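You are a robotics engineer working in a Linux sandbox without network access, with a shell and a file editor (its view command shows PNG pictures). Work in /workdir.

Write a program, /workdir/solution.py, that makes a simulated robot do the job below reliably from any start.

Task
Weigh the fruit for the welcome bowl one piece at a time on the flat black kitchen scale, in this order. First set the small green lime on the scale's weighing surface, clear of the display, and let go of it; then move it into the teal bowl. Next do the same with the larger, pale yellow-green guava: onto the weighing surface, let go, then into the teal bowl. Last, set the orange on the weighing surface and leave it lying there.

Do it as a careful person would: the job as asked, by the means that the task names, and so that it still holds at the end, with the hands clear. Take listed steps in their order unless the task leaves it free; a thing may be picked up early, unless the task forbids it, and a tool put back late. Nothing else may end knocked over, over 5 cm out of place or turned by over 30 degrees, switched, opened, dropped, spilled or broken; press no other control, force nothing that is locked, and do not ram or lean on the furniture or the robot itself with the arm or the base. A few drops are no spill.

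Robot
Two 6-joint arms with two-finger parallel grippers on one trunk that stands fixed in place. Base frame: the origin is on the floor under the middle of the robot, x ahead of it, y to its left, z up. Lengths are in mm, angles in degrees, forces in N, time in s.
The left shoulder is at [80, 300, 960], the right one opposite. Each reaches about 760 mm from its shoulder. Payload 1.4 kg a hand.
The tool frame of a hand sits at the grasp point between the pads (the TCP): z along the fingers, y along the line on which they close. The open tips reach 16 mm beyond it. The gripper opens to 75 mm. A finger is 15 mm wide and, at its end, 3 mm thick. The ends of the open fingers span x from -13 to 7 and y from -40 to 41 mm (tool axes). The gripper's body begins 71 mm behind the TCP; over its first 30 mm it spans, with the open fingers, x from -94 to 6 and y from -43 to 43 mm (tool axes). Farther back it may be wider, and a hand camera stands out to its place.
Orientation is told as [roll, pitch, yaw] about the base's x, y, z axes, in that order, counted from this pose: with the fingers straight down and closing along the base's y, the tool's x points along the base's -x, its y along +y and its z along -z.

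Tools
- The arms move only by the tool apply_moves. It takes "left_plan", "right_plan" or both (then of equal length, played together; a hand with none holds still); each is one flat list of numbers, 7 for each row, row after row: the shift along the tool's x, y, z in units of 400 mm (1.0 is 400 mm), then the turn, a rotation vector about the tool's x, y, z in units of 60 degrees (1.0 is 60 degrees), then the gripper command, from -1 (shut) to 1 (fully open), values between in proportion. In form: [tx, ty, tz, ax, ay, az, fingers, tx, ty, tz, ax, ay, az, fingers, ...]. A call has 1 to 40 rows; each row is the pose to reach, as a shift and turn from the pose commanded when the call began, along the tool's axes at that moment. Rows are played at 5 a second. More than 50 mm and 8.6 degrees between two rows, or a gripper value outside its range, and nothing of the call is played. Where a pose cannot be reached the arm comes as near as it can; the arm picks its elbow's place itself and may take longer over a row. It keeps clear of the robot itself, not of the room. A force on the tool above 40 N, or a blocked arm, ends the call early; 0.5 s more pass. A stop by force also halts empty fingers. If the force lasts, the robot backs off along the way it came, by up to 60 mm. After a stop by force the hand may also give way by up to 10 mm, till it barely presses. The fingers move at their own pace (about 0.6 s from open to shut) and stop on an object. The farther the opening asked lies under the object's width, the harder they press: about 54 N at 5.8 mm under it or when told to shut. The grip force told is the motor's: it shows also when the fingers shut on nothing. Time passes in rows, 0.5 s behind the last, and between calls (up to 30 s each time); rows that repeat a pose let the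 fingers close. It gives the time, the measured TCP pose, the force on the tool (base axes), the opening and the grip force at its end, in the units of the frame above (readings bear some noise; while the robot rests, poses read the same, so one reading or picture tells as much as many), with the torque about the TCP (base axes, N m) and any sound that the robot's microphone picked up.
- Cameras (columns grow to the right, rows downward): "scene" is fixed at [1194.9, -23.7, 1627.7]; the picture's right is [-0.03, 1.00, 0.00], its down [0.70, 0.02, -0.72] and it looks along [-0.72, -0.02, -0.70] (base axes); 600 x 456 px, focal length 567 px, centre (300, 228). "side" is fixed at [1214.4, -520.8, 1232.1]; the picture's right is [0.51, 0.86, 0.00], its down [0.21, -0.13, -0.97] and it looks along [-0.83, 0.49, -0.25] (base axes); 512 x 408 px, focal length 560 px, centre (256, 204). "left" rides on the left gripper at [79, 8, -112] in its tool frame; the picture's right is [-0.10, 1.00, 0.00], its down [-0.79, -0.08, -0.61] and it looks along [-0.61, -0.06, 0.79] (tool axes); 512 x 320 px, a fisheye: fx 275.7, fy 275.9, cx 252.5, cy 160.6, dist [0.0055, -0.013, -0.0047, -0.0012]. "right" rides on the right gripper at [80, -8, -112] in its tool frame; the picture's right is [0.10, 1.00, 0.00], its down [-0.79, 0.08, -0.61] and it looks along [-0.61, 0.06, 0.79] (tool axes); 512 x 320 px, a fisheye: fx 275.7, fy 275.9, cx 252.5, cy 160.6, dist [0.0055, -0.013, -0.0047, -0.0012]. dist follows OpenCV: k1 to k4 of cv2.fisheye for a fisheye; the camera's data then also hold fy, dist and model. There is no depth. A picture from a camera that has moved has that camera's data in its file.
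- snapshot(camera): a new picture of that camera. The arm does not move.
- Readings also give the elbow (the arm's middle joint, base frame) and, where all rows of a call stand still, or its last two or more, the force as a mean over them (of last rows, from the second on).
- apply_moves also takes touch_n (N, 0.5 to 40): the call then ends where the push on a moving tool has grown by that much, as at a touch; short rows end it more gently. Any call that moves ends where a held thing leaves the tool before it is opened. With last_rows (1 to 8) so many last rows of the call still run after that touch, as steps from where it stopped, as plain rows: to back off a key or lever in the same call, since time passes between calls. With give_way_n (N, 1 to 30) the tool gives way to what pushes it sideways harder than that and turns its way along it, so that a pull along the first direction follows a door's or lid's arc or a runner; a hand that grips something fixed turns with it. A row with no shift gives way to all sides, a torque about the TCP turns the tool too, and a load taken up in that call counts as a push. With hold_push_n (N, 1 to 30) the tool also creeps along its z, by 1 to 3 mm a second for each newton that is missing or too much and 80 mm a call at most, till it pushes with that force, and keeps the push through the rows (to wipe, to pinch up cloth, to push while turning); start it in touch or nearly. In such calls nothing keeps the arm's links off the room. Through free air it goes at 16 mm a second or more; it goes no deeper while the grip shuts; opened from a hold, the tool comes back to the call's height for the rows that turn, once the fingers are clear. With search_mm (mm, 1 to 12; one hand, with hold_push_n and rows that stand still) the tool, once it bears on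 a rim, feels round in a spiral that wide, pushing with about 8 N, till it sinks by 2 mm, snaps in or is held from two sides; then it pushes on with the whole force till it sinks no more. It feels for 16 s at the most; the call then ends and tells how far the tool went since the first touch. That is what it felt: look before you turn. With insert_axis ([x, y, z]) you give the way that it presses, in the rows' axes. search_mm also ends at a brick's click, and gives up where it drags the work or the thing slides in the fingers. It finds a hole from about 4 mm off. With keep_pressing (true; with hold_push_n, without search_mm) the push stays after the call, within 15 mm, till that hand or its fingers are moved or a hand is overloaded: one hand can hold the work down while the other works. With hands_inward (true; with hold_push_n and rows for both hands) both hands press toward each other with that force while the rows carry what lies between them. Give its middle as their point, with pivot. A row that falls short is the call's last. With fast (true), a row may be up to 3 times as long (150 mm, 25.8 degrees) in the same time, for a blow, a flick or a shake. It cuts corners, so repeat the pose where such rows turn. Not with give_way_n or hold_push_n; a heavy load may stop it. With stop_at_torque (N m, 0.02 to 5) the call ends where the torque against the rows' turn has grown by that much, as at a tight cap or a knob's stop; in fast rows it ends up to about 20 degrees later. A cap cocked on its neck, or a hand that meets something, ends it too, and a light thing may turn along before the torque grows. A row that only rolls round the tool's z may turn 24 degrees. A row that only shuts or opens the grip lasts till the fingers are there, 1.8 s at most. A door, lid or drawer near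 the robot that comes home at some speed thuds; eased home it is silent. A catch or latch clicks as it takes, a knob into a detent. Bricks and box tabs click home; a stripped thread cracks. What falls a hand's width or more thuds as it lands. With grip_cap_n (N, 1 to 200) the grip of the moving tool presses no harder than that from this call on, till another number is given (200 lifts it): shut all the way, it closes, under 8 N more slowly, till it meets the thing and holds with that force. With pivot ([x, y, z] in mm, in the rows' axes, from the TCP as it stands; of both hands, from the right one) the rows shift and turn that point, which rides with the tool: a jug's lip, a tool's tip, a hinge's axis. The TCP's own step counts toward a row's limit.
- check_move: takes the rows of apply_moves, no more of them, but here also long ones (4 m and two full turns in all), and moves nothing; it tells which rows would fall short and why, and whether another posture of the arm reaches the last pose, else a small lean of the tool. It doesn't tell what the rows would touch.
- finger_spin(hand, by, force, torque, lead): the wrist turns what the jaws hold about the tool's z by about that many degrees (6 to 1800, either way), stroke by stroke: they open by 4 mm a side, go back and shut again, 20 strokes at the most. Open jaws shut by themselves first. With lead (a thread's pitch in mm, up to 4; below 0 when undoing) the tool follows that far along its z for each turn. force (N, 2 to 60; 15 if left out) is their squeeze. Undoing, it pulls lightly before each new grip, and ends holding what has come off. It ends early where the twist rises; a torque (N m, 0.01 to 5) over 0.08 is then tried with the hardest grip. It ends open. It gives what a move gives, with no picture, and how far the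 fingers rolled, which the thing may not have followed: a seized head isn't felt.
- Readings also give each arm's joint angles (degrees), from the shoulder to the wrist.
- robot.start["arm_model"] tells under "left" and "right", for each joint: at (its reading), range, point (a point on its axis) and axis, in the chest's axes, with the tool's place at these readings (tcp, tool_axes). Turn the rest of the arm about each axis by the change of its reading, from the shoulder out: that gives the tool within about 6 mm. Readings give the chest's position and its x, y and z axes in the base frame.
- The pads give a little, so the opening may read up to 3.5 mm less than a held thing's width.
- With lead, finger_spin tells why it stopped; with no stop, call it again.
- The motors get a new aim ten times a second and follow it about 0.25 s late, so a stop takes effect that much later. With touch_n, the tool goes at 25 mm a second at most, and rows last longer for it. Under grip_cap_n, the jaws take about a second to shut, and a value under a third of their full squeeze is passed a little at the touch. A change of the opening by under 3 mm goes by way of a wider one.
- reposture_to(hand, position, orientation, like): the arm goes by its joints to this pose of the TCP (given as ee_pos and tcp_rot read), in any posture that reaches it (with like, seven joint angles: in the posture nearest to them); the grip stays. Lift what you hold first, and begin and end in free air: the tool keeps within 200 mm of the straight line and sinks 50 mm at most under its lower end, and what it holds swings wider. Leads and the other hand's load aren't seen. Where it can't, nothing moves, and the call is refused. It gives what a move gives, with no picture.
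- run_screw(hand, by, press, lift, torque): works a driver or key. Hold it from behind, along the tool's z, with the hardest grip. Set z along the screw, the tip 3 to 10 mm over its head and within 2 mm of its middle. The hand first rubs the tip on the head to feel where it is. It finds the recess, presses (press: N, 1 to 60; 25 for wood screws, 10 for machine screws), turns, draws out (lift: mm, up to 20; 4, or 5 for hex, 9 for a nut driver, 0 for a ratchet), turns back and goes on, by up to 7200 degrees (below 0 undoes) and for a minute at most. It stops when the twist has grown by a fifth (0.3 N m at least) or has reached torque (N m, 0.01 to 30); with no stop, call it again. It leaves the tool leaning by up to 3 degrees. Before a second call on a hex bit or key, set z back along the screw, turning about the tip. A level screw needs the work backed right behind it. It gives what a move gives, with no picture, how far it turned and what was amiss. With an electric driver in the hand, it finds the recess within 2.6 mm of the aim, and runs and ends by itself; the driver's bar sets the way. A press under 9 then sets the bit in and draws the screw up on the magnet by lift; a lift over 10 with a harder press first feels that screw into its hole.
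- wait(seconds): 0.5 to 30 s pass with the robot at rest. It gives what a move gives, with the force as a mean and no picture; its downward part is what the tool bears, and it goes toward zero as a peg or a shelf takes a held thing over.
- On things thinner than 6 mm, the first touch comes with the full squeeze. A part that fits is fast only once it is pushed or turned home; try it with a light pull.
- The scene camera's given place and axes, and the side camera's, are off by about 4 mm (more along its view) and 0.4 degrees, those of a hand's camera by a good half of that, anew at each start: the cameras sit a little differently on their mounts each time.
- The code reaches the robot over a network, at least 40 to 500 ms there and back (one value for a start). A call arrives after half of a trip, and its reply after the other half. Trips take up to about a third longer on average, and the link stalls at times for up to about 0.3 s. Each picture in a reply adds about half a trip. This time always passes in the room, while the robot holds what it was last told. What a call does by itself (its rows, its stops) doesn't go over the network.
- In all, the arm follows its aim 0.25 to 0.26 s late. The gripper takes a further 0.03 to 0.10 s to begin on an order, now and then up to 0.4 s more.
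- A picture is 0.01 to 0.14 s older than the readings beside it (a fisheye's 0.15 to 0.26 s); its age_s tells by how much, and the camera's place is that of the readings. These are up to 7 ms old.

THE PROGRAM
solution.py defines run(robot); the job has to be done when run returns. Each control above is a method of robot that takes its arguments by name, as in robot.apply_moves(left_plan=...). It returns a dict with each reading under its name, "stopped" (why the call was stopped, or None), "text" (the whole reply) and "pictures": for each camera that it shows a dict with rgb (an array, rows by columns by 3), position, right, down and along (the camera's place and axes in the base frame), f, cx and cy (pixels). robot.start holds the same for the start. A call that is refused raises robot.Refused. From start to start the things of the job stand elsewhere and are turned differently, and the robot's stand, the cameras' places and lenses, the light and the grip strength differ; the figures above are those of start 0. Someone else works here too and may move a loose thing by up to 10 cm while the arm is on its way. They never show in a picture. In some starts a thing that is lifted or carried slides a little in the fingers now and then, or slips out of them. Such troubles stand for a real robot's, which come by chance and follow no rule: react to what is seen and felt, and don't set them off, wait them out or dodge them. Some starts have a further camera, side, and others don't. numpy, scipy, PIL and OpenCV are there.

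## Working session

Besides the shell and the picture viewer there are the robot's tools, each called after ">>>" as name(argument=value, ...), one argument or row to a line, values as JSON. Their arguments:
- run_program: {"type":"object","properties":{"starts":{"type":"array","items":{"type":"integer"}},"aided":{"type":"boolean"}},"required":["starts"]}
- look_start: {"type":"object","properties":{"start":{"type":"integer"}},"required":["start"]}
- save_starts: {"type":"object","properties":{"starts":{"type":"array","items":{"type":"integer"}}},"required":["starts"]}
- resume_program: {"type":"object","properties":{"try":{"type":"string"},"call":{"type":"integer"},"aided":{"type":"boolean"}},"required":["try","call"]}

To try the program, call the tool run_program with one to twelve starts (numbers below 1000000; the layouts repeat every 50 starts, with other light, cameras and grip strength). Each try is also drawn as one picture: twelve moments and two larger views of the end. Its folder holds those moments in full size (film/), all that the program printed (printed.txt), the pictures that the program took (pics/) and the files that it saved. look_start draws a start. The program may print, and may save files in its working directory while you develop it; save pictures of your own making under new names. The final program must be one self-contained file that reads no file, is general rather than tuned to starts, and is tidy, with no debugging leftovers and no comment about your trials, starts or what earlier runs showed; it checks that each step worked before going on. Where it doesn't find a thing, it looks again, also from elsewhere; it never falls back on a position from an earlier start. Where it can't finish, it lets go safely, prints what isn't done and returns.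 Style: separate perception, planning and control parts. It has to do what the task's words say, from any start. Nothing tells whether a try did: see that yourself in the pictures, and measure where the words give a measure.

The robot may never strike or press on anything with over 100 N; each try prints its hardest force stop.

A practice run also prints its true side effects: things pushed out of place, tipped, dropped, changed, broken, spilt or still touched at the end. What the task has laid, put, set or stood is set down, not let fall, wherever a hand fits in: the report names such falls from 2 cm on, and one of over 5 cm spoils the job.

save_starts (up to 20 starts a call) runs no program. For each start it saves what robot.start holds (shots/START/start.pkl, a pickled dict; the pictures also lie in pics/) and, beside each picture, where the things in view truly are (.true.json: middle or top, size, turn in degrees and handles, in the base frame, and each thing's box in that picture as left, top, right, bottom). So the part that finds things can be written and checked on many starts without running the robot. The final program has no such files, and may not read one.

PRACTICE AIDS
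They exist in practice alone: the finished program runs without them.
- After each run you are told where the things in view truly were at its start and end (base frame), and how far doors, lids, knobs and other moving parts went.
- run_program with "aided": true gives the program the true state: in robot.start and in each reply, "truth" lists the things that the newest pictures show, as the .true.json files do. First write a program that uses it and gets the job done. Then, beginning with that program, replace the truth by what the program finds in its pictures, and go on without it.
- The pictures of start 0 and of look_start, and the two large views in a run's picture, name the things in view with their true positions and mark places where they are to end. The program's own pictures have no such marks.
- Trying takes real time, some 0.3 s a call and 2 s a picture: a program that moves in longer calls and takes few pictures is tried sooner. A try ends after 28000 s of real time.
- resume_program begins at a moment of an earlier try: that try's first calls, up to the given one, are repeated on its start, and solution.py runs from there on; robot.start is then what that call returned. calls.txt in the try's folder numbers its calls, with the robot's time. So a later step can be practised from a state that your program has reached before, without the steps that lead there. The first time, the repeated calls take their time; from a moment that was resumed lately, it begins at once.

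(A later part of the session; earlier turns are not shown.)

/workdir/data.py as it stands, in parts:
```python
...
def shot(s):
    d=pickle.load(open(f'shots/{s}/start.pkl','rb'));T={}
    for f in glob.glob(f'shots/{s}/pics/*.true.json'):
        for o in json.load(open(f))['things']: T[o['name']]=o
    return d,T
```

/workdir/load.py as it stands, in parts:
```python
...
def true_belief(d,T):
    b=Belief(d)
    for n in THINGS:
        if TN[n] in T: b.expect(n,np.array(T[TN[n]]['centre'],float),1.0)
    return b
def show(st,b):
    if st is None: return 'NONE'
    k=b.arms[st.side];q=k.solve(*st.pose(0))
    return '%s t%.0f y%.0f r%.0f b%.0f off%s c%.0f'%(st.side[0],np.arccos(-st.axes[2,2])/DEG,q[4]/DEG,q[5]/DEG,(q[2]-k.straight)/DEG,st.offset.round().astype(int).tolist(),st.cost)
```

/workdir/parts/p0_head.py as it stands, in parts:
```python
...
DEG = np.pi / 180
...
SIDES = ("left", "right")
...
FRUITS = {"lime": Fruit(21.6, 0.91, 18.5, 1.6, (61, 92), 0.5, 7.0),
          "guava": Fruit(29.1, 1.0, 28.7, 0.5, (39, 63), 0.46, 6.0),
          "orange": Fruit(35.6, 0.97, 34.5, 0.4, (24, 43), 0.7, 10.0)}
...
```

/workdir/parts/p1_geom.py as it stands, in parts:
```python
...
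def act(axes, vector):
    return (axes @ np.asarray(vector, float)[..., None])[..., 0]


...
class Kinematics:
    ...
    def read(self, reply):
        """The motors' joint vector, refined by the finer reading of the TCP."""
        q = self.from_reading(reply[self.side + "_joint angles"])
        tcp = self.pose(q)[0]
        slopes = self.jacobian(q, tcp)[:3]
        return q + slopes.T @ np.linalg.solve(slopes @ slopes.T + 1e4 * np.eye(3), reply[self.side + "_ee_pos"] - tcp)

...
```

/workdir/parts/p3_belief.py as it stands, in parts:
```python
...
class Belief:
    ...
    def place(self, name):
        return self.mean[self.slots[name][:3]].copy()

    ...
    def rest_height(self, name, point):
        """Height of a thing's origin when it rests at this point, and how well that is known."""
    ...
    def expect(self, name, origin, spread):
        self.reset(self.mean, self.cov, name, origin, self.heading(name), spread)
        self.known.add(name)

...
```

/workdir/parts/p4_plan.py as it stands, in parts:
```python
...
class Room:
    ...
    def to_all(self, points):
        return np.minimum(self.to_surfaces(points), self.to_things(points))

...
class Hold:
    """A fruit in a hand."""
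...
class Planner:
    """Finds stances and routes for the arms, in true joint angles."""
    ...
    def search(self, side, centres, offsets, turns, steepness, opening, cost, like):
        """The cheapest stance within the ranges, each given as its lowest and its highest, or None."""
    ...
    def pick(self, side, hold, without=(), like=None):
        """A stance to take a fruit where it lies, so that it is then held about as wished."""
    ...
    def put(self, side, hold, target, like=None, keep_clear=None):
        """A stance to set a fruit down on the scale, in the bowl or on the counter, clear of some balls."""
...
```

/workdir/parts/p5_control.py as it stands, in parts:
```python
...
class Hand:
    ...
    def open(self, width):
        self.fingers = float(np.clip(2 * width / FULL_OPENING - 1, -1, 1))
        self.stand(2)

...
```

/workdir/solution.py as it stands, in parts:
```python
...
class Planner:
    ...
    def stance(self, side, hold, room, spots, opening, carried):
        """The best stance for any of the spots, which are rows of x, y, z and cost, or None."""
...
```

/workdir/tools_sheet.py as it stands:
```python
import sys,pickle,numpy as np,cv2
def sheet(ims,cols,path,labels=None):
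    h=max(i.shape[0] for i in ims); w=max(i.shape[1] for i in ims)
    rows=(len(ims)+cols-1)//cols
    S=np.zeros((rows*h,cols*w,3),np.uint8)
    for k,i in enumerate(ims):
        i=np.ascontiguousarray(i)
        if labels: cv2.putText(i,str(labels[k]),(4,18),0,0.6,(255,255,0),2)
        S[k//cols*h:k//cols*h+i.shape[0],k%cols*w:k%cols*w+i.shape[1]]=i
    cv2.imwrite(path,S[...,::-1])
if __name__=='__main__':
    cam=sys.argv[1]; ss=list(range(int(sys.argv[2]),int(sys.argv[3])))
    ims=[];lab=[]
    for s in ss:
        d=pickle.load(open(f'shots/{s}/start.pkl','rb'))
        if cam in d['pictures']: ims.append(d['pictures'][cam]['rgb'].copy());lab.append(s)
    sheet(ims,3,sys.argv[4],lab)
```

```bash
cd /workdir && cat parts/p4_plan.py
```

```text
# ======================================================================================
# Planning
# ======================================================================================

class Room:
    """The counter and the known things on it as obstacles."""

    DOUBT = {"bottle": 8.0, "bowl": 0.0}
    FLANKS = (590.0, 415.0)    # the counter beyond this x and this far out to the sides isn't surveyed

    def __init__(self, belief, without=()):
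        self.belief = belief
        self.places = {name: belief.place(name) for name in belief.known - set(without)}
        self.flank = max([self.FLANKS[1]] + [abs(belief.place(name)[1]) + 75 for name in without])

    def to_surfaces(self, points):
        over = points[..., 2] - COUNTER_Z
        distance = np.maximum(COUNTER_FRONT - points[..., 0], over)
        if "scale" in self.places:
            outside = np.concatenate([np.abs(self.belief.on_scale(points)) - SCALE_HALF,
                                      over[..., None] - SCALE_HEIGHT], -1)
            to_scale = np.linalg.norm(np.maximum(outside, 0), axis=-1) + np.minimum(outside.max(-1), 0)
            distance = np.minimum(distance, to_scale)
        return distance

    def to_things(self, points):
        distance = np.maximum(self.FLANKS[0] - points[..., 0], self.flank - np.abs(points[..., 1])) + 10
        for name, place in self.places.items():
            if name != "scale":
                distance = np.minimum(distance, distance_to(name, points - place) - self.DOUBT.get(name, 2.0))
        return distance

    def to_all(self, points):
        return np.minimum(self.to_surfaces(points), self.to_things(points))

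    def arm_gap(self, side, q, opening):
        """How clear an arm is of everything. The fingers may come closer than the rest."""
        centres, radii, is_finger = self.belief.arms[side].balls(q, opening)
        surfaces = (self.to_surfaces(centres) - radii) * np.where(is_finger, 3, 1)
        things = (self.to_things(centres) - radii) * np.where(is_finger, 2, 1)
        return np.minimum(surfaces, things).min(-1)


@dataclass
class Hold:
    """A fruit in a hand."""
    name: str
    offset: np.ndarray = None     # its middle in the tool frame
    upright: np.ndarray = None    # the direction that was up when it lay, in the tool frame


@dataclass
class Stance:
    """How a hand stands at a fruit. While a search runs, the arrays hold many stances."""
    side: str
    centre: np.ndarray       # of the fruit
    axes: np.ndarray
    offset: np.ndarray       # the fruit's middle in the tool frame
    way: np.ndarray          # from where the hand comes
    opening: float
    numbers: np.ndarray      # what the search varied
    cost: float = 0.0

    def pose(self, back):
        return self.centre - act(self.axes, self.offset) + back * self.way, self.axes


def cheapest(cost, low, high, near=None):
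    """The cheapest point in a box, by generations of samples drawn ever closer round the best ones."""
    random = np.random.default_rng(0)
    points = random.uniform(low, high, (500, len(low))) if near is None else np.clip(near, low, high)[None]
    costs = cost(points)
    for spread in np.geomspace(0.15, 0.012, 16) if near is None else np.geomspace(0.03, 0.01, 6):
        best = np.argsort(costs)[:8]
        children = points[random.choice(best, 140)]
        children += (points[random.choice(best, 140)] - points[random.choice(best, 140)]) * 0.6
        children += spread * (high - low) * random.normal(size=children.shape) * (random.random(children.shape) < 0.5)
        children = np.clip(children, low, high)
        points, costs = np.vstack([points[best], children]), np.r_[costs[best], cost(children)]
    return points[costs.argmin()], costs.min()


class Planner:
    """Finds stances and routes for the arms, in true joint angles."""

    LEAST_BEND = 11 * DEG    # a straighter elbow doesn't hold its place
    LEAST_GAP = 4.0
    ROUTE_GAP = 30.0
    BARRED = 1000.0          # the cost from which a stance can't be used
    PICK_STAND_OFF = 100.0
    PUT_STAND_OFF = 55.0
    PAD_MIDDLE = np.array([-3.0, 0.0, 0.0])
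    PAD_RANGE = np.array([[-5.0, 0.0, 0.0], [1.5, 0.0, 9.0]])
    TURN_RANGE = np.array([[0, -40, -100], [80, 40, 100]]) * DEG    # tilt, yaw and roll
    RISE = np.array([0, -1, 0, 1, 0, 0])    # the joints' motion that lifts the hand without turning it

    def __init__(self, belief):
        self.belief = belief

    def joints(self, side, tcp, axes):
        """Joint vectors for poses, and the elbow's bend, which is below zero where the arm can't take them."""
        arm = self.belief.arms[side]
        q = arm.solve(tcp, axes)
        motor = self.belief.motor_joints(side, q)
        bend = np.minimum(q[..., 2], motor[..., 2]) - arm.straight
        bend = bend - np.linalg.norm(arm.pose(q)[0] - tcp, axis=-1) * DEG / 2
        return q, np.minimum(bend, 10 * (np.minimum(motor - arm.low, arm.high - motor).min(-1) - 2 * DEG))

    def strain(self, stance, room, distance, carried=None):
        """The cost of coming close to things and of stretching the arm on the way into stances."""
        back = np.array([0, 0.15, 0.35, 0.6, 1.0])[:, None] * distance
        tcp, axes = stance.pose(back[..., None])
        q, bend = self.joints(stance.side, tcp, axes)
        gap, bend = room.arm_gap(stance.side, q, stance.opening).min(0), bend.min(0)
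        cost = 30 * (np.maximum(22 - gap, 0) / 18) ** 2 + 20 * (np.maximum(28 - bend / DEG, 0) / 17) ** 2
        barred = (gap < self.LEAST_GAP) | (bend < self.LEAST_BEND)
        if carried:
            fruit_gap = room.to_all(tcp + act(axes, stance.offset)) - FRUITS[carried].height
            cramped = np.maximum(np.minimum(0.25 * back, 8) - fruit_gap, 0).max(0)
            cost, barred = cost + 2 * cramped ** 2, barred | (cramped > 7)
        return cost + self.BARRED * barred

    def search(self, side, centres, offsets, turns, steepness, opening, cost, like):
        """The cheapest stance within the ranges, each given as its lowest and its highest, or None."""
        def build(numbers):
            centre, offset, (tilt, yaw, roll, steep) = numbers[..., :3], numbers[..., 3:6], numbers.T[6:]
            axes = hand_axes(self.belief.arms[side].azimuth(centre) + yaw, tilt, roll)
            way = unit(steep[..., None] * UP - (1 - steep[..., None]) * axes[..., 2])
            return Stance(side, centre.copy(), axes, offset.copy(), way, opening, numbers)

        low, high = np.c_[centres, offsets, turns, steepness]
        numbers, least = cheapest(lambda numbers: cost(build(numbers)), low, high, like and like.numbers)
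        if least < self.BARRED:
            return replace(build(numbers), cost=least)
        return like and self.search(side, centres, offsets, turns, steepness, opening, cost, None)

    def awkwardness(self, stance, hold):
        """The cost of a hand that is turned askew, or that holds a fruit otherwise than wished."""
        tilt, yaw, roll = stance.numbers.T[6:9] / DEG
        cost = ((tilt - 25) / 25) ** 2 + 3 * (yaw / 30) ** 2 + 4 * (roll / 90) ** 2 + 30 * stance.axes[:, 2, 1] ** 2
        cost += (stance.offset - (self.PAD_MIDDLE if hold.offset is None else hold.offset)) ** 2 @ [0.6, 0, 0.2]
        return cost if hold.upright is None else cost + 25 * (1 - stance.axes[:, 2] @ hold.upright)

    def pick(self, side, hold, without=(), like=None):
        """A stance to take a fruit where it lies, so that it is then held about as wished."""
        room, place = Room(self.belief, [hold.name, *without]), self.belief.place(hold.name)

        def cost(stance):
            return self.strain(stance, room, self.PICK_STAND_OFF) + self.awkwardness(stance, hold) + 3 * stance.numbers[:, 9]

        opening = min(2 * FRUITS[hold.name].radius + 22, FULL_OPENING)
        return self.search(side, [place, place], self.PAD_RANGE, self.TURN_RANGE, [0, 0.3], opening, cost, like)

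    def put(self, side, hold, target, like=None, keep_clear=None):
        """A stance to set a fruit down on the scale, in the bowl or on the counter, clear of some balls."""
        fruit, room = FRUITS[hold.name], Room(self.belief, [hold.name])
        if target == "scale":
            middle = self.belief.place("scale") + turn(2, self.belief.heading("scale"))[:, :2] @ PAN_CENTRE
            extent, weight = np.array([[-25, -25, 0], [25, 25, 0]]), 0.03
        elif target == "bowl":
            middle = self.belief.place("bowl")
            extent, weight = np.array([[-70, -70, 0], [40, 70, 42]]), 0.0
        else:
            middle = self.belief.arms[side].base * [0, 1, 0] + [480, 0, 0]
            extent, weight = np.array([[-35, -170, 0], [70, 170, 0]]), 0.0001
        middle[2] = self.belief.rest_height(hold.name, middle)[0] if target != "counter" else COUNTER_Z + fruit.height

        def cost(stance):
            away = stance.centre - middle
            total = self.strain(stance, room, self.PUT_STAND_OFF, hold.name) + self.awkwardness(stance, hold)
            total += weight * (away[:, :2] ** 2).sum(1) + 0.14 * away[:, 2] ** 2 - 2 * stance.numbers[:, 9]
            if target == "bowl":
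                total += room.to_all(stance.centre) - fruit.height
            if target == "counter":
                centres, radii = keep_clear
                gap = (np.linalg.norm(stance.centre[:, None] - centres, axis=-1) - radii).min(1)
                gap = np.minimum(gap, room.to_all(stance.centre * [1, 1, 0] + UP * (COUNTER_Z + 200)))
                beside = np.linalg.norm(np.maximum(np.abs(self.belief.on_scale(stance.centre)) - SCALE_HALF, 0), axis=1)
                gap = np.minimum(np.minimum(gap, room.to_things(stance.centre)), beside) - fruit.radius
                total += 0.05 * np.maximum(50 - gap, 0) ** 2
            return total

        opening = min(2 * fruit.radius + (4 if target == "bowl" else 12), FULL_OPENING)
        offsets = self.PAD_RANGE if hold.offset is None else [hold.offset] * 2
        return self.search(side, middle + extent, offsets, self.TURN_RANGE, [0.1, 0.8], opening, cost, like)

    def move(self, name, target, without=()):
        """The stance to take a fruit with the arm and grip that can best bring it to the target, or None."""
        best, best_cost = None, np.inf
        for side in SIDES:
            if self.belief.arms[side].radius(self.belief.place(name)) < 780:
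                put = self.put(side, Hold(name), target)
                pick = put and self.pick(side, Hold(name, put.offset, put.axes[2] if target == "scale" else None), without)
                if pick and pick.cost + put.cost < best_cost:
                    best, best_cost = pick, pick.cost + put.cost
        return best

    def viewpoint(self, side, inward, radius, tilt):
        """Joints that hold the hand's camera over the counter; inward is the swing toward the middle."""
        arm = self.belief.arms[side]
        heading = inward * DEG * (1 if side == "right" else -1)
        tcp = arm.base + radius * turn(2, heading)[:, 0]
        tcp[2] = COUNTER_Z + 165
        return arm.solve(tcp, hand_axes(heading, tilt * DEG, 0.0))

    def lift(self, side, height):
        """A joint path that lifts the hand from where it is."""
        q, arm = self.belief.true_joints(side), self.belief.arms[side]
        return np.linspace(q, q + self.RISE * height / arm.radius(arm.chain(q)[0][2]), 3)

    def route(self, side, goal, hold):
        """A joint path from the present pose that arches as little as keeps it clear."""
        arm, start = self.belief.arms[side], self.belief.true_joints(side)
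        room = Room(self.belief, [hold.name] if hold else [])
        progress = np.linspace(0, 1, 31)
        lifts = np.arange(0, 41, 2.0)
        paths = start + np.outer(ease(progress), goal - start)
        paths = paths + lifts[:, None, None] * DEG * np.outer(np.sin(np.pi * progress), self.RISE)
        motor = np.clip(self.belief.motor_joints(side, paths), arm.low + 2 * DEG, arm.high - 2 * DEG)
        paths = self.belief.true_joints(side, motor)
        gaps = room.arm_gap(side, paths, self.belief.openings[side])
        tcp, axes = arm.pose(paths)
        if hold:
            gaps = np.minimum(gaps, room.to_all(tcp + act(axes, hold.offset)) - FRUITS[hold.name].radius)
        from_ends = [gaps[0, k] + 0.3 * np.linalg.norm((tcp - tcp[0, k])[..., :2], axis=-1) for k in (0, -1)]
        shortfall = np.maximum(np.minimum(self.ROUTE_GAP, np.minimum(*from_ends)) - gaps, 0).max(1)
        return paths[np.argmin(shortfall + 0.6 * lifts)]

    def reachable(self, side, pose):
        q, bend = self.joints(side, *pose)
        if bend < -2 * DEG:
            raise Setback("a pose is out of reach")
        shortage = max(self.LEAST_BEND - 2 * DEG - bend, 0)
        return q + shortage * np.array([0, -0.5, 1, -0.5, 0, 0]) * (q[2] < 45 * DEG)

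    def line(self, side, pose):
        """A joint path that takes the TCP straight to a pose nearby."""
        arm = self.belief.arms[side]
        points, axes = arm.pose(np.linspace(self.belief.true_joints(side), self.reachable(side, pose), 9))
        return arm.solve(np.linspace(points[0], points[-1], 9), axes)
```

```bash
cd /workdir && cat parts/p5_control.py; cat debug_tail.py
```

```text
# ======================================================================================
# Control: one arm
# ======================================================================================

class Hand:
    """Plays joint paths on one soft arm and works its gripper."""

    FRICTION = np.array([0.15, 0.4, 0.3, 0.2, 0.2, 0.2]) * DEG
    GRIP_FORCE = 20.0
    HOME = np.array([0, 5, 96, 79, 0, 0]) * DEG

    def __init__(self, robot, belief, side):
        self.robot, self.belief, self.side = robot, belief, side
        self.arm = belief.arms[side]
        self.aim = belief.joints[side].copy()
        self.aim_is_exact = False
        self.lags = np.array([self.FRICTION, -self.FRICTION])    # rest minus aim after turning down, up
        self.fingers = 1.0
        self.hold = None
        self.loaded = False      # whether the lags are those with a fruit in the hand

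    @property
    def width(self):
        return self.belief.openings[self.side]

    @property
    def is_home(self):
        return self.aim_is_exact and np.abs(self.belief.joints[self.side] - self.HOME).max() < 3 * DEG

    def play(self, aims):
        """Send motor joint vectors as rows."""
        for first in range(0, len(aims), 40):
            (origin, frame), (tcp, axes) = self.arm.pose(self.aim), self.arm.pose(aims[first:first + 40])
            turns = Rotation.from_matrix(frame.T @ axes).as_rotvec(degrees=True)
            rows = np.c_[(tcp - origin) @ frame / 400, turns / 60, np.full(len(tcp), self.fingers)]
            reply = self.robot.apply_moves(**{self.side + "_plan": rows.ravel().tolist()}, grip_cap_n=self.GRIP_FORCE)
            self.belief.note_reading(reply)
            if reply["stopped"]:
                self.aim, self.aim_is_exact = self.belief.joints[self.side].copy(), False
                raise Setback(reply["stopped"])
            self.aim = aims[first:first + 40][-1]

    def follow(self, path, step=26.0):
        """Move along true joint vectors, by step mm a row at most, leading each joint by its friction."""
        tcp, axes = self.arm.pose(path)
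        lengths = np.maximum(np.linalg.norm(np.diff(tcp, axis=0), axis=1), 260 * angle_between(axes[1:], axes[:-1]))
        run = np.r_[0, np.cumsum(lengths + 1e-6)]
        count = int(1.5 * run[-1] / step) + 2
        stops = ease(np.arange(1, count + 1) / count) * run[-1]
        goals = self.belief.motor_joints(self.side, np.stack([np.interp(stops, run, q) for q in path.T], -1))
        every = np.arange(6)
        at, aims, rising = self.belief.joints[self.side], [self.aim], np.full(6, -1)
        for goal in goals:
            moving = np.abs(goal - at) > 0.04 * DEG
            rising = np.where(moving, goal > at, rising)
            at = np.where(moving, goal, at)
            aim = np.where(moving, goal - self.lags[rising, every], aims[-1])
            aim[2] = max(aim[2], self.arm.straight + 6 * DEG)
            aims.append(np.clip(aim, self.arm.low + DEG, self.arm.high - DEG))
        self.play(self.within_row_limits(np.array(aims + aims[-1:])))
        lag = np.clip(self.belief.joints[self.side] - self.aim, -2.5 * DEG, 2.5 * DEG)
        change = np.where(rising >= 0, lag - self.lags[rising, every], 0)
        self.lags[rising, every] += change
        if self.loaded != bool(self.hold):
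            self.lags[1 - rising % 2, every] += change
            self.loaded = bool(self.hold)

    def within_row_limits(self, aims):
        """The aims after the first, with more between those that lie too far apart."""
        tcp, axes = self.arm.pose(aims)
        sizes = np.maximum(np.linalg.norm(np.diff(tcp, axis=0), axis=1) / 45, angle_between(axes[1:], axes[:-1]) / (8 * DEG))
        return np.vstack([np.linspace(a, b, int(size) + 2)[1:] for a, b, size in zip(aims, aims[1:], sizes)])

    def stand(self, rows):
        self.play(np.tile(self.aim, (rows, 1)))

    def open(self, width):
        self.fingers = float(np.clip(2 * width / FULL_OPENING - 1, -1, 1))
        self.stand(2)

    def shut(self):
        self.fingers = -1.0
        self.stand(4)

    def holds(self, name):
        return -10 < self.width - 2 * FRUITS[name].radius < 8 and self.width < FULL_OPENING - 1.2

    def reset_aim(self):
        """Go home by the joints, which also makes the commanded pose known."""
        tcp, axes = self.arm.pose(self.HOME)
        angles = Rotation.from_matrix(axes @ FINGERS_DOWN.T).as_euler("xyz", degrees=True)
        self.belief.note_reading(self.robot.reposture_to(hand=self.side, position=tcp.tolist(), orientation=angles.tolist()))
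        self.aim, self.aim_is_exact = self.HOME.copy(), True


# ======================================================================================
# Control: the job
# ======================================================================================

class Job:
    """The steps of the task, each done with checks and begun anew after a setback."""

    STEPS = (("lime", "scale"), ("lime", "bowl"), ("guava", "scale"), ("guava", "bowl"), ("orange", "scale"))
    ATTEMPTS = 8
    VIEWPOINTS = ((25, 380, 15), (35, 480, 33), (0, 380, 15), (50, 400, 20), (-20, 420, 22), (12, 540, 42), (25, 270, 5))

    def __init__(self, robot):
        self.robot = robot
        self.belief = Belief(robot.start)
        self.planner = Planner(self.belief)
        self.hands = {side: Hand(robot, self.belief, side) for side in SIDES}
        self.fixed_cameras = [name for name in ("scene", "side") if name in robot.start["pictures"]]
        self.done = []

    # ---- seeing

    def take_in(self, camera, picture):
        view = self.belief.open_view(camera, picture)
        names = list(THINGS)
        for hand in self.hands.values():
            if hand.hold:
                names.remove(hand.hold.name)
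                if camera == hand.side:
                    hand.hold.offset = self.belief.in_hand(view, hand.hold.name, hand.hold.offset)
                tcp, axes = self.belief.tool_pose(hand.side)
                view.hide([tcp + axes @ hand.hold.offset], [FRUITS[hand.hold.name].radius], slack=3)
        return set(self.belief.learn(view, names))

    def look(self, *cameras):
        """Take in new pictures. Gives the names of the things that they showed."""
        return set().union(*(self.take_in(camera, self.robot.snapshot(camera=camera)["pictures"][camera])
                             for camera in cameras))

    def survey(self, hand, viewpoint):
        self.travel(hand, self.planner.viewpoint(hand.side, *viewpoint))
        return self.look(hand.side)

    def find(self, *names):
        """Look for things with the fixed cameras, then with the hands from place after place."""
        missing = set(names) - self.look("scene")
        if missing:
            missing -= self.look(*self.fixed_cameras[1:])
        for viewpoint in self.VIEWPOINTS:
            for hand in sorted(self.hands.values(), key=lambda hand: hand.is_home):
                if missing:
                    missing -= self.survey(hand, viewpoint)
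            if missing and viewpoint == self.VIEWPOINTS[1]:
                self.belief.known -= missing
                missing -= self.look(*self.fixed_cameras)
        if missing:
            raise Unfinished("found no " + " and no ".join(sorted(missing)))

    # ---- moving

    def travel(self, hand, goal):
        for other in self.hands.values():
            if other is not hand:
                self.park(other)
        hand.follow(self.planner.route(hand.side, goal, hand.hold), 26.0 if hand.hold else 38.0)

    def park(self, hand):
        if not hand.is_home:
            hand.follow(self.planner.route(hand.side, self.belief.true_joints(hand.side, hand.HOME), hand.hold), 38.0)
            if not hand.aim_is_exact:
                hand.reset_aim()

    def rise(self, hand, height):
        hand.follow(np.linspace(self.belief.true_joints(hand.side), self.planner.raised(hand.side, height), 3), 16.0)

    def miss(self, hand, pose):
        """How far the hand is from a pose, along the tool's axes."""
        return (pose[0] - self.belief.tool_pose(hand.side)[0]) @ pose[1]

    def reach(self, hand, pose, tolerance, tries=3):
        """Go straight to a pose and correct what the soft arm leaves over."""
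        for _ in range(tries):
            if (np.abs(self.miss(hand, pose)) < tolerance).all():
                return
            hand.follow(self.planner.line(hand.side, *pose), 16.0)

    def stand_off(self, hand, stance, back):
        goal, bend = self.planner.joints(hand.side, *stance.pose(back))
        if bend < self.planner.LEAST_BEND / 2:
            raise Setback("the pose is out of reach")
        self.travel(hand, goal)

    # ---- taking a fruit

    def follow_fruit(self, hand, name, stance):
        """Set the stance on the fruit as the hand's camera shows it."""
        if name not in self.look(hand.side):
            raise Setback(f"the {name} isn't before the hand")
        if np.linalg.norm(self.belief.place(name) - stance.centre) > 15:
            raise Setback(f"the {name} has moved")
        stance.centre = self.belief.place(name)

    def pick(self, name, target):
        stance = self.plan_pick(name, target)
        hand = self.hands[stance.side]
        for _ in range(3):
            self.stand_off(hand, stance, self.planner.PICK_STAND_OFF)
            if name not in self.look(hand.side):
                self.find(name)
            stance = self.planner.pick(hand.side, Hold(name, stance.offset, stance.axes[2]))
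            if stance is None:
                raise Setback(f"the {name} can't be taken as planned")
            if np.linalg.norm(self.miss(hand, stance.pose(self.planner.PICK_STAND_OFF))) < 30:
                break
        else:
            raise Setback(f"the {name} doesn't stay in place")
        hand.open(stance.opening)
        slack = np.clip((stance.opening - 2 * FRUITS[name].radius) / 4, 0.7, 2.5)
        for _ in range(4):
            self.reach(hand, stance.pose(44), [3, slack, 5])
            self.follow_fruit(hand, name, stance)
            if (np.abs(self.miss(hand, stance.pose(44))) < [5, 1.4 * slack, 10]).all():
                break
        self.reach(hand, stance.pose(0), 5, tries=1)
        self.follow_fruit(hand, name, stance)
        self.reach(hand, stance.pose(0), [2.5, 4, 2.5])
        hand.shut()
        if not hand.holds(name):
            raise Setback(f"the fingers missed the {name}")
        tcp, axes = self.belief.tool_pose(hand.side)
        hand.hold = Hold(name, (stance.centre - tcp) @ axes * [1, 0, 1], axes[2])
        self.rise(hand, 28)
        return hand

    def plan_pick(self, name, target):
        stance = self.planner.move(name, target)
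        if stance is None:
            raise Unfinished(f"no arm can take the {name} to the {target}")
        return stance

    # ---- setting it down

    def plan_put(self, hand, target):
        stance = self.planner.put(hand.side, hand.hold, target)
        if stance is None:
            raise Unfinished(f"the {hand.hold.name} can't be set down at the {target}")
        return stance

    def put(self, hand, target):
        name, back = hand.hold.name, self.planner.PUT_STAND_OFF
        stance = self.plan_put(hand, target)
        for _ in range(4):
            self.stand_off(hand, stance, back)
            if target not in self.look("scene", hand.side):
                self.find(target)
            stance = self.plan_put(hand, target)
            if np.linalg.norm(self.miss(hand, stance.pose(back))) < 20:
                break
        else:
            raise Setback(f"the {target} doesn't stay in place")
        self.reach(hand, stance.pose(14), 4, tries=2)
        if target != "bowl":
            before = self.belief.place(target)
            self.look(hand.side)
            shift = self.belief.place(target) - before
            if np.linalg.norm(shift) > 12:
                raise Setback(f"the {target} has moved")
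            stance.centre, stance.offset = stance.centre + shift - 3 * UP, hand.hold.offset
        if not hand.holds(name):
            raise Setback(f"the {name} has slipped")
        self.reach(hand, stance.pose(0), 3, tries=2)
        self.release(hand, stance.opening + 4)
        self.reach(hand, stance.pose(back + 15), 20, tries=1)

    def release(self, hand, opening):
        tcp, axes = self.belief.tool_pose(hand.side)
        self.belief.expect(hand.hold.name, tcp + axes @ hand.hold.offset, 4.0)
        hand.hold = None
        hand.open(opening)

    def resting_place(self, hand, name):
        """Watch a fruit till it lies still or in the bowl. Gives what it lies on."""
        before = None
        for _ in range(12):
            self.belief.note_reading(self.robot.wait(seconds=1.0))
            self.belief.loosen(name, 8.0)
            if self.lies_on(name) == "bowl" or name not in self.look(hand.side):
                self.find(name)
            place = self.belief.place(name)
            if self.lies_on(name) == "bowl" or before is not None and np.linalg.norm(place - before) < 2.5:
                break
            before = place
        return self.lies_on(name)

    def lies_on(self, name):
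        place = self.belief.place(name)
        carrier = self.belief.carrier(place)
        on_pan = (np.abs(self.belief.on_scale(place) - PAN_CENTRE) < PAN_HALF - 0.6 * FRUITS[name].radius).all()
        return "scale's edge" if carrier == "scale" and not on_pan else carrier

    # ---- the steps

    def recover(self, hand):
        """Free the hand after a setback. A fruit that it has lost is sought anew."""
        if hand.hold and not hand.holds(hand.hold.name):
            self.belief.known.discard(hand.hold.name)
            hand.hold = None
        if not hand.hold:
            hand.open(FULL_OPENING)
        self.rise(hand, 50)

    def transfer(self, name, target):
        trouble = None
        for _ in range(self.ATTEMPTS):
            try:
                for hand in self.hands.values():
                    if trouble and not hand.is_home:
                        self.recover(hand)
                trouble = None
                hand = next((hand for hand in self.hands.values() if hand.hold), None)
                if hand is None:
                    self.find(name, target)
                    hand = self.pick(name, target)
                self.put(hand, target)
                if self.resting_place(hand, name) == target:
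                    return
            except Setback as setback:
                trouble = setback
        raise Unfinished(f"the {name} didn't get to the {target}" + (f" ({trouble})" if trouble else ""))

    def get_ready(self):
        """Raise both hands and see the counter with every camera, which also tells their errors."""
        for camera in self.fixed_cameras:
            self.take_in(camera, self.robot.start["pictures"][camera])
        for hand in self.hands.values():
            hand.reset_aim()
        for hand in (self.hands["right"], self.hands["left"]):
            for viewpoint in self.VIEWPOINTS[:2]:
                self.survey(hand, viewpoint)

    def carry_out(self):
        self.get_ready()
        for step in self.STEPS:
            self.transfer(*step)
            self.done.append(step)
        for hand in self.hands.values():
            self.park(hand)


def run(robot):
    job = Job(robot)
    try:
        job.carry_out()
        print("Done: the lime and the guava are weighed and in the bowl, and the orange lies on the scale.")
    except (Unfinished, Setback, robot.Refused) as trouble:
        print(f"Stopped: {trouble}.")
        print("Not done:", ", ".join(f"{name} to the {target}" for name, target in job.STEPS if (name, target) not in job.done))


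# ---------------------------------------------------------------- DEBUG (not in the final file)
import pickle as _pk, time as _tm, functools as _ft
np.set_printoptions(suppress=True, linewidth=200, precision=1)
_TN={'lime':'lime','guava':'guava','orange':'orange','bowl':'welcome fruit bowl','scale':'kitchen scale','bottle':'body lotion bottle'}
_G={'t':0,'truth':{},'n':0,'log':[],'last':None}
_logf=open('log.txt','w')
def _p(*a): print('%6.1f'%_G['t'],*a,file=_logf,flush=True)
class _R:
    def __init__(s,r): s._r=r;s.start=r.start;s.Refused=r.Refused
    def __getattr__(s,k):
        f=getattr(s._r,k)
        def g(**kw):
            t0=_tm.time();r=f(**kw);_G['n']+=1;kk=k+kw.get('camera','');_G.setdefault('T',{}).setdefault(kk,[]).append(_tm.time()-t0)
            if 'time_s' in r: _G['t']=r['time_s']
            if r.get('truth'): _G['truth']={o['name']:o for o in r['truth']}
            if k!='snapshot':
                _G['last']=r
                for l in r['text'].split('\n'):
                    if not l.startswith(('left_','right_','time_s','chest','stops so far')) and 'joints allow' not in l: _p('   #%d text:'%_G['n'],l[:230])
            return r
        return g
def _wrap(cls,name,pre=None,post=None):
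    f=getattr(cls,name)
    def g(*a,**k):
        if pre: pre(*a,**k)
        try: r=f(*a,**k)
        except Setback as e:
            if not getattr(e,'told',0): e.told=1;_p('SETBACK',e);print('setback at %.0f s: %s'%(_G['t'],e))
            raise
        if post: post(r,*a,**k)
        return r
    setattr(cls,name,g)
def _st(st,b):
    if st is None: return 'NONE'
    k=b.arms[st.side];q=k.solve(*st.pose(0))
    return '%s at %s tilt%.0f yaw%.0f roll%.0f bend%.0f off%s way%s c%.0f'%(st.side,st.centre,np.arccos(-st.axes[2,2])/DEG,q[4]/DEG,q[5]/DEG,(q[2]-k.straight)/DEG,st.offset,st.way,st.cost)
def _learned(S,b,view,names):
    im=np.clip(view.rgb*255,0,255).astype(np.uint8).copy()
    im[view.hidden>0]=im[view.hidden>0]//4*3+np.array([0,0,60],np.uint8)
    for s in S.values():
        fr=b.frames(view,b.mean)[s.kind];r=unit(fr[0]+s.points@fr[1].T-view.position);n=s.normals@view.axes.T
        for u in view.project(view.position+r-n*(r*n).sum(1)[:,None]): cv2.circle(im,tuple(int(round(x)) for x in u),1,(255,0,255),-1)
    cv2.putText(im,'#%d %s %.0fs'%(_G['n'],view.name,_G['t']),(4,18),0,.6,(255,255,0),2)
    cv2.imwrite('v%03d.jpg'%_G['n'],im[...,::-1])
    T=_G['truth']
    _p('  #%d look'%_G['n'],view.name,' '.join(n+('*' if n in S else '')+(str((b.place(n)-T[_TN[n]]['centre']).round().astype(int)[:3 if n in FRUITS else 2].tolist()).replace(' ','') if _TN[n] in T else str(b.place(n).round().astype(int)[:2].tolist()).replace(' ','')) for n in names if n in b.known))
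_wrap(Belief,'learn',post=_learned)
_wrap(Belief,'in_hand',post=lambda r,b,v,n,o:_p('   in hand',o,'->',r))
_wrap(Job,'transfer',pre=lambda j,*a:_p('==== TRANSFER',*a))
_wrap(Job,'pick',pre=lambda j,*a:_p('== pick',*a))
_wrap(Job,'put',pre=lambda j,h,t:_p('== put',t,h.hold.offset))
_wrap(Job,'find',pre=lambda j,*a:_p(' find',*a))
_wrap(Job,'recover',pre=lambda j,h:_p('== recover',h.side))
_wrap(Job,'resting_place',post=lambda r,j,h,n:_p(' rests on',r,j.belief.place(n)))
_wrap(Job,'stand_off',pre=lambda j,h,st,back:_p(' stance',_st(st,j.belief)))
_wrap(Job,'reach',post=lambda r,j,h,pose,*a,**k:_p('  #%d reached, miss'%_G['n'],j.miss(h,pose),'F',_G['last'][h.side+'_wrist_force'],'w',h.width))
_wrap(Hand,'follow',post=lambda r,h,path,*a:_p('   #%d moved %.0f miss'%(_G['n'],np.linalg.norm(np.subtract(*h.arm.pose(path[[0,-1]])[0]))),h.arm.pose(path[-1])[0]-h.belief.tool_pose(h.side)[0],'lag',(h.belief.joints[h.side]-h.aim)/DEG))
_wrap(Hand,'shut',post=lambda r,h:_p('  #%d shut'%_G['n'],h.width,_G['last'][h.side+'_gripper_force']))
_wrap(Hand,'open',post=lambda r,h,w:_p('  #%d open'%_G['n'],h.width))
_run=run
def run(robot):
    t=_tm.time();c=_tm.process_time()
    try: _run(_R(robot))
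    finally: _p({k:(len(v),round(sum(v))) for k,v in _G['T'].items()});print('robot time %.0f s, real %.0f s, cpu %.0f s, calls %d'%(_G['t'],_tm.time()-t,_tm.process_time()-c,_G['n']))
```

```bash
cd /workdir && cat load.py t_plan.py data.py lg.sh vs.py; ls runs; cat shots/0/pics/*scene*.true.json | head -c 3500
```

```text
import glob,warnings
for f in sorted(glob.glob('/workdir/parts/p[0-4]*.py')): exec(compile(open(f).read(),f,'exec'),globals())
TN={'lime':'lime','guava':'guava','orange':'orange','bowl':'welcome fruit bowl','scale':'kitchen scale','bottle':'body lotion bottle'}
def draw(view,b,S):
    im=np.clip(view.rgb*255,0,255).astype(np.uint8).copy()
    im[view.hidden>0]=im[view.hidden>0]//2+np.array([0,0,60],np.uint8)
    for s in S.values():
        fr=b.frames(view,b.mean)[s.kind];r=unit(fr[0]+s.points@fr[1].T-view.position);n=s.normals@view.axes.T
        for u in view.project(view.position+r-n*(r*n).sum(1)[:,None]): cv2.circle(im,tuple(int(round(x)) for x in u),1,(255,0,255),-1)
    return im
def true_belief(d,T):
    b=Belief(d)
    for n in THINGS:
        if TN[n] in T: b.expect(n,np.array(T[TN[n]]['centre'],float),1.0)
    return b
def show(st,b):
    if st is None: return 'NONE'
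    k=b.arms[st.side];q=k.solve(*st.pose(0))
    return '%s t%.0f y%.0f r%.0f b%.0f off%s c%.0f'%(st.side[0],np.arccos(-st.axes[2,2])/DEG,q[4]/DEG,q[5]/DEG,(q[2]-k.straight)/DEG,st.offset.round().astype(int).tolist(),st.cost)
from load import *
from data import shot
import time,sys
def gap(st,b,name):
    q=b.arms[st.side].solve(*st.pose(0));return Room(b,[name]).arm_gap(st.side,q,st.opening)
for s in (map(int,sys.argv[1:]) if sys.argv[1:] else range(35)):
    d,T=shot(s);b=true_belief(d,T);P=Planner(b);out=[];t=time.time()
    for name,target in (("lime","scale"),("lime","bowl"),("guava","scale"),("guava","bowl"),("orange","scale")):
        st=P.move(name,target);tag=''
        if st is None and name=='guava': st=P.move(name,target,['orange']);tag='!O '
        out.append(tag+show(st,b)+(' g%.0f'%gap(st,b,name) if st else ''))
        pt=P.put(st.side if st else 'right',Hold(name,st.offset if st else np.array([-3.,0,0]),st.axes[2] if st else None),target)
        if target=='bowl':
            out.append('->'+show(pt,b)+(' R%.0f f%.0f g%.0f'%(np.linalg.norm((pt.centre-b.place('bowl'))[:2]),pt.centre[2]-b.rest_height(name,b.place('bowl'))[0],gap(pt,b,name)) if pt else ''))
            b.expect(name,b.place('bowl')+[10,0,0],1)
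        else: b.expect(name,pt.centre,1)
    print(s,'%.1fs'%(time.time()-t),' | '.join(out[k] for k in (2,3,5)).replace(', ',','))
import pickle,json,glob,numpy as np
def shot(s):
    d=pickle.load(open(f'shots/{s}/start.pkl','rb'));T={}
    for f in glob.glob(f'shots/{s}/pics/*.true.json'):
        for o in json.load(open(f))['things']: T[o['name']]=o
    return d,T
#!/bin/bash
# lg.sh run t0 t1
awk -v a=$2 -v b=$3 '$1>=a && $1<=b' runs/$1*/log.txt | sed 's/  */ /g' | cut -c1-175
import sys,cv2,glob
from tools_sheet import sheet
ims=[]
for a in sys.argv[1:]:
    if not a.isdigit() or '_' in a: d=glob.glob(f'runs/{a}')[0];continue
    ims.append(cv2.imread(f'{d}/v{int(a):03d}.jpg')[...,::-1])
sheet(ims,3 if len(ims)>4 else 2,'view/a.png')
003_start0
004_start0
005_start0
006_start1
006_start2
006_start3
006_start4
006_start5
006_start6
007_start1
007_start2
008_start1
008_start2
009_start1
010_start0
010_start2
010_start5
010_start6
{"time_s": 0.0, "things": [{"name": "lime", "centre": [522.0, 175.0, 893.0], "size": [48.0, 46.0, 44.0], "yaw": 92.0, "tilt": 43, "foot_top_z": [855.0, 931.0], "box": [411, 251, 437, 277]}, {"name": "kitchen scale pan", "top": [500.0, -9.0, 893.0], "size": [146.0, 140.0], "yaw": 180.0}, {"name": "welcome fruit bowl", "centre": [716.0, 14.0, 906.0], "size": [210.0, 200.0, 62.0], "yaw": 173.0, "tilt": 0, "foot_top_z": [875.0, 937.0], "box": [262, 286, 407, 410]}, {"name": "guava", "centre": [596.0, -195.0, 904.0], "size": [59.0, 59.0, 57.0], "yaw": -155.0, "tilt": 0, "foot_top_z": [875.0, 932.0], "box": [188, 270, 224, 307]}, {"name": "orange", "centre": [484.0, -252.0, 909.0], "size": [72.0, 72.0, 69.0], "yaw": -139.0, "tilt": 0, "foot_top_z": [875.0, 944.0], "box": [163, 216, 204, 258]}, {"name": "kitchen scale tare button", "centre": [445.0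, 95.0, 894.0], "handles": [[445.0, 95.0, 896.0]], "moves": "slides", "axis": [0.0, 0.0, -1.0], "now": -0.0, "shut_open": [0.0, 2.0], "box": [371, 229, 380, 236]}, {"name": "body lotion bottle", "centre": [620.0, 180.0, 930.0], "size": [38.0, 38.0, 110.0], "yaw": 75.0, "tilt": 0, "foot_top_z": [875.0, 985.0], "box": [422, 266, 454, 325]}, {"name": "kitchen scale", "centre": [500.0, 9.0, 884.0], "size": [170.0, 220.0, 18.0], "yaw": 180.0, "tilt": 0, "foot_top_z": [875.0, 893.0], "box": [265, 220, 394, 294]}, {"name": "gift basket", "centre": [700.0, 429.0, 897.0], "size": [240.0, 170.0, 45.0], "yaw": 94.0, "tilt": 0, "foot_top_z": [875.0, 920.0], "box": [513, 299, 600, 417]}, {"name": "rose wine bottle", "centre": [648.0, -522.0, 1036.0], "size": [87.0, 87.0, 322.0], "yaw": 122.0, "tilt": 0, "foot_top_z": [875.0, 1197.0], "box": [0, 250, 31, 339]}]}
```

View /workdir/start0/pics/000_scene.png

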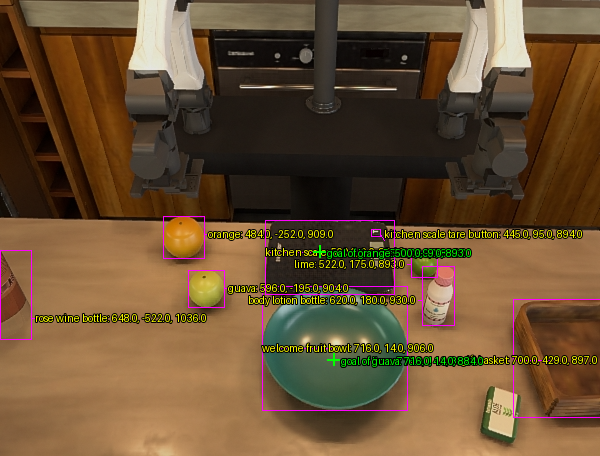

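```bash
cd /workdir && python - <<'P'
import re
s=open('parts/p4_plan.py').read()
old=s[s.index("        barred = (gap < self.LEAST_GAP)"):s.index("    def search(self")]
new='''        breach = np.maximum(self.LEAST_GAP - gap, 0) + np.maximum(self.LEAST_BEND - bend, 0) / DEG
        if carried:
            fruit_gap = room.to_all(tcp + act(axes, stance.offset)) - FRUITS[carried].height
            cramped = np.maximum(np.minimum(0.25 * back, 8) - fruit_gap, 0).max(0)
            cost, breach = cost + 2 * cramped ** 2, breach + np.maximum(cramped - 7, 0)
        return cost + self.BARRED * ((breach > 0) + breach)

'''
s=s.replace(old,new)
open('parts/p4_plan.py','w').write(s)
P
cat > t_plan2.py <<'P'
from load import *
from data import shot
import time,sys
for s in (map(int,sys.argv[1:]) if sys.argv[1:] else range(35)):
    d,T=shot(s);b=true_belief(d,T);P=Planner(b);out=[];t=time.time()
    st=P.put('left',Hold('lime'),'scale');b.expect('lime',st.centre,1)
    for side in SIDES:
        pt=P.put(side,Hold('lime'),'bowl')
        out.append(show(pt,b)+(' R%.0f f%.0f'%(np.linalg.norm((pt.centre-b.place('bowl'))[:2]),pt.centre[2]-b.rest_height('lime',b.place('bowl'))[0]) if pt else ''))
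        if pt: out.append('pick '+show(P.pick(side,Hold('lime',pt.offset)),b))
    print(s,'%.1fs'%(time.time()-t),' | '.join(out).replace(', ',','))
P
python t_plan2.py
```

```text
0 3.5s l t54 y1 r-1 b21 off[0,0,5] c89 R37 f15 | pick l t25 y0 r0 b34 off[0,0,6] c0 | r t63 y-12 r-17 b15 off[-1,0,2] c111 R22 f18 | pick r t23 y-1 r-2 b36 off[-1,0,5] c3
1 3.5s l t56 y-2 r9 b21 off[-2,0,7] c34 R20 f5 | pick l t25 y-0 r-0 b55 off[-2,0,7] c0 | r t59 y-3 r-2 b19 off[1,0,6] c162 R57 f26 | pick r t25 y-0 r0 b47 off[1,0,6] c0
2 3.4s l t58 y1 r-44 b21 off[-2,0,5] c70 R30 f10 | pick l t24 y-0 r-1 b34 off[-2,0,6] c1 | r t54 y2 r10 b16 off[0,0,5] c92 R38 f15 | pick r t24 y0 r0 b38 off[0,0,6] c0
3 3.4s l t56 y2 r2 b22 off[-1,0,7] c110 R38 f19 | pick l t27 y-0 r0 b30 off[-1,0,7] c0 | r t57 y-3 r6 b23 off[1,0,7] c165 R64 f27 | pick r t30 y0 r-0 b28 off[1,0,7] c0
4 3.4s l t62 y8 r16 b22 off[-1,0,5] c91 R25 f16 | pick l t25 y-0 r0 b33 off[-1,0,6] c0 | r t60 y1 r1 b22 off[1,0,7] c203 R67 f33 | pick r t27 y-0 r-1 b29 off[1,0,7] c0
5 3.3s l t64 y4 r-1 b22 off[0,0,9] c177 R47 f27 | pick l t38 y-0 r-1 b28 off[0,0,9] c0 | r t57 y-7 r-5 b20 off[1,0,4] c150 R55 f26 | pick r t27 y-0 r-1 b51 off[1,0,5] c0
6 3.6s l t55 y3 r2 b19 off[0,0,3] c144 R58 f25 | pick l t33 y-1 r-1 b29 off[0,0,5] c1 | r t55 y2 r2 b21 off[-1,0,6] c103 R41 f18 | pick r t25 y0 r0 b35 off[-1,0,6] c0
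7 3.4s l t56 y-2 r0 b14 off[-1,0,7] c130 R39 f21 | pick l t28 y0 r1 b29 off[-1,0,7] c0 | r t60 y-8 r-5 b16 off[1,0,7] c166 R54 f26 | pick r t31 y0 r0 b28 off[1,0,7] c0
8 3.9s l t57 y-0 r0 b20 off[1,0,8] c142 R55 f23 | pick l t27 y-0 r-0 b31 off[1,0,8] c0 | r t54 y5 r-2 b20 off[-1,0,7] c117 R49 f20 | pick r t25 y0 r0 b47 off[-1,0,7] c0
9 4.2s l t55 y3 r-4 b25 off[0,0,5] c118 R51 f21 | pick l t27 y-0 r-1 b29 off[0,0,6] c0 | r t60 y32 r48 b27 off[2,0,9] c330 R85 f39 | pick r t30 y-0 r0 b28 off[1,0,9] c0
10 3.6s l t48 y-1 r7 b21 off[-2,0,5] c31 R23 f5 | pick l t21 y-0 r0 b39 off[-2,0,6] c0 | r t56 y5 r2 b20 off[-1,0,8] c117 R39 f20 | pick r t27 y0 r-0 b31 off[-1,0,8] c0
11 3.6s l t57 y-3 r-2 b23 off[1,0,6] c144 R57 f24 | pick l t38 y-0 r-1 b28 off[1,0,6] c0 | r t53 y4 r2 b21 off[-1,0,7] c133 R55 f23 | pick r t25 y0 r-0 b50 off[-1,0,7] c0
12 3.8s l t56 y3 r-2 b23 off[1,0,7] c118 R42 f19 | pick l t28 y-0 r-0 b29 off[1,0,7] c0 | r t59 y2 r7 b20 off[1,0,8] c174 R56 f27 | pick r t31 y0 r-0 b28 off[1,0,8] c0
13 4.0s l t63 y3 r1 b20 off[-2,0,6] c203 R50 f32 | pick l t32 y-0 r-1 b29 off[-2,0,7] c0 | r t54 y-2 r4 b19 off[0,0,8] c119 R49 f20 | pick r t25 y0 r0 b59 off[0,0,8] c0
14 3.6s l t56 y9 r-0 b22 off[0,0,8] c120 R49 f20 | pick l t25 y0 r-0 b33 off[0,0,8] c0 | r t62 y31 r43 b23 off[-4,0,9] c335 R86 f41 | pick r t25 y-0 r-0 b45 off[-4,0,9] c0
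15 2.7s NONE | r t56 y-3 r-4 b21 off[1,0,3] c106 R36 f18 | pick r t41 y-0 r-0 b80 off[1,0,4] c1
16 3.6s l t48 y4 r9 b24 off[-3,0,6] c25 R19 f3 | pick l t20 y0 r1 b44 off[-3,0,7] c0 | r t56 y-4 r-4 b20 off[-1,0,7] c145 R54 f25 | pick r t29 y-0 r-1 b28 off[-1,0,7] c0
17 3.9s l t56 y0 r-0 b20 off[0,0,8] c142 R54 f23 | pick l t27 y0 r0 b30 off[0,0,8] c0 | r t69 y-1 r-43 b18 off[-2,0,3] c79 R34 f12 | pick r t21 y0 r1 b40 off[-2,0,6] c2
18 3.6s l t67 y-0 r4 b24 off[1,0,6] c223 R63 f34 | pick l t39 y0 r0 b28 off[1,0,6] c0 | r t64 y7 r-31 b18 off[-3,0,5] c64 R54 f11 | pick r t16 y0 r1 b48 off[-3,0,6] c1
19 3.5s l t52 y-4 r7 b23 off[0,0,7] c70 R39 f11 | pick l t25 y0 r0 b35 off[0,0,7] c0 | r t55 y-6 r-15 b20 off[0,0,9] c65 R25 f5 | pick r t25 y0 r0 b41 off[0,0,9] c0
20 4.6s l t63 y-3 r10 b17 off[1,0,6] c107 R23 f15 | pick l t32 y0 r1 b28 off[1,0,6] c0 | r t55 y-4 r3 b20 off[1,0,5] c118 R53 f20 | pick r t26 y-0 r-0 b58 off[1,0,5] c0
21 3.0s NONE | r t57 y0 r-1 b22 off[-2,0,6] c44 R14 f6 | pick r t21 y0 r0 b42 off[-2,0,6] c0
22 3.8s l t58 y-0 r-7 b21 off[-1,0,8] c174 R62 f28 | pick l t38 y0 r0 b28 off[-1,0,8] c0 | r t55 y3 r-8 b17 off[0,0,8] c91 R38 f13 | pick r t25 y-0 r-0 b48 off[0,0,8] c0
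23 3.3s l t63 y3 r2 b23 off[0,0,9] c192 R51 f29 | pick l t33 y-0 r-1 b28 off[0,0,9] c0 | r t70 y3 r-45 b19 off[-2,0,2] c89 R41 f13 | pick r t18 y-0 r-0 b44 off[-2,0,5] c3
24 3.2s l t53 y2 r1 b21 off[1,0,6] c124 R55 f21 | pick l t27 y0 r0 b31 off[1,0,6] c0 | r t59 y5 r-21 b18 off[-2,0,3] c46 R37 f8 | pick r t22 y0 r1 b39 off[-2,0,6] c2
25 3.6s l t59 y4 r-4 b23 off[0,0,8] c170 R62 f28 | pick l t34 y-0 r-0 b28 off[0,0,8] c0 | r t55 y2 r-6 b24 off[-1,0,9] c151 R62 f26 | pick r t27 y-0 r-0 b31 off[-1,0,9] c0
26 3.3s l t57 y-5 r17 b21 off[1,0,5] c75 R45 f12 | pick l t25 y0 r0 b38 off[1,0,5] c0 | r t51 y-6 r-15 b22 off[-2,0,4] c30 R22 f5 | pick r t18 y0 r1 b45 off[-2,0,6] c1
27 3.2s NONE | r t47 y2 r-2 b23 off[-2,0,4] c20 R20 f3 | pick r t15 y-0 r-1 b48 off[-2,0,6] c1
28 4.1s l t61 y-10 r-1 b25 off[-2,0,3] c216 R62 f35 | pick l t27 y-0 r-1 b31 off[-2,0,6] c2 | r t57 y6 r-2 b19 off[1,0,8] c133 R50 f21 | pick r t25 y-0 r0 b49 off[1,0,8] c0
29 3.8s l t51 y7 r-13 b21 off[-1,0,7] c52 R38 f7 | pick l t25 y-0 r-0 b40 off[-1,0,7] c0 | r t57 y7 r-14 b20 off[-1,0,4] c75 R41 f13 | pick r t24 y0 r0 b35 off[0,0,6] c1
30 4.0s l t46 y-2 r-1 b26 off[-3,0,6] c16 R16 f2 | pick l t19 y-0 r-0 b44 off[-3,0,7] c0 | r t56 y-7 r-21 b23 off[-1,0,4] c29 R25 f5 | pick r t21 y-0 r-0 b39 off[-1,0,6] c1
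31 3.4s l t58 y-3 r-2 b19 off[1,0,9] c151 R51 f23 | pick l t26 y-0 r-0 b34 off[1,0,9] c0 | r t55 y-7 r-6 b19 off[2,0,8] c133 R56 f21 | pick r t25 y-0 r-0 b43 off[1,0,8] c0
32 3.4s l t53 y5 r3 b18 off[2,0,2] c134 R60 f23 | pick l t44 y0 r0 b64 off[2,0,4] c1 | r t60 y4 r-4 b21 off[0,0,6] c179 R63 f29 | pick r t32 y-0 r-0 b28 off[0,0,6] c0
33 3.3s l t55 y0 r0 b22 off[1,0,7] c99 R40 f15 | pick l t25 y-0 r-0 b38 off[1,0,7] c0 | r t59 y-5 r-10 b19 off[-1,0,4] c65 R20 f11 | pick r t17 y0 r0 b45 off[-1,0,5] c1
34 3.3s l t59 y11 r0 b23 off[0,0,5] c110 R34 f19 | pick l t27 y-0 r-1 b30 off[0,0,6] c0 | r t59 y8 r-2 b22 off[0,0,5] c178 R65 f30 | pick r t26 y-0 r-0 b48 off[1,0,5] c0
```

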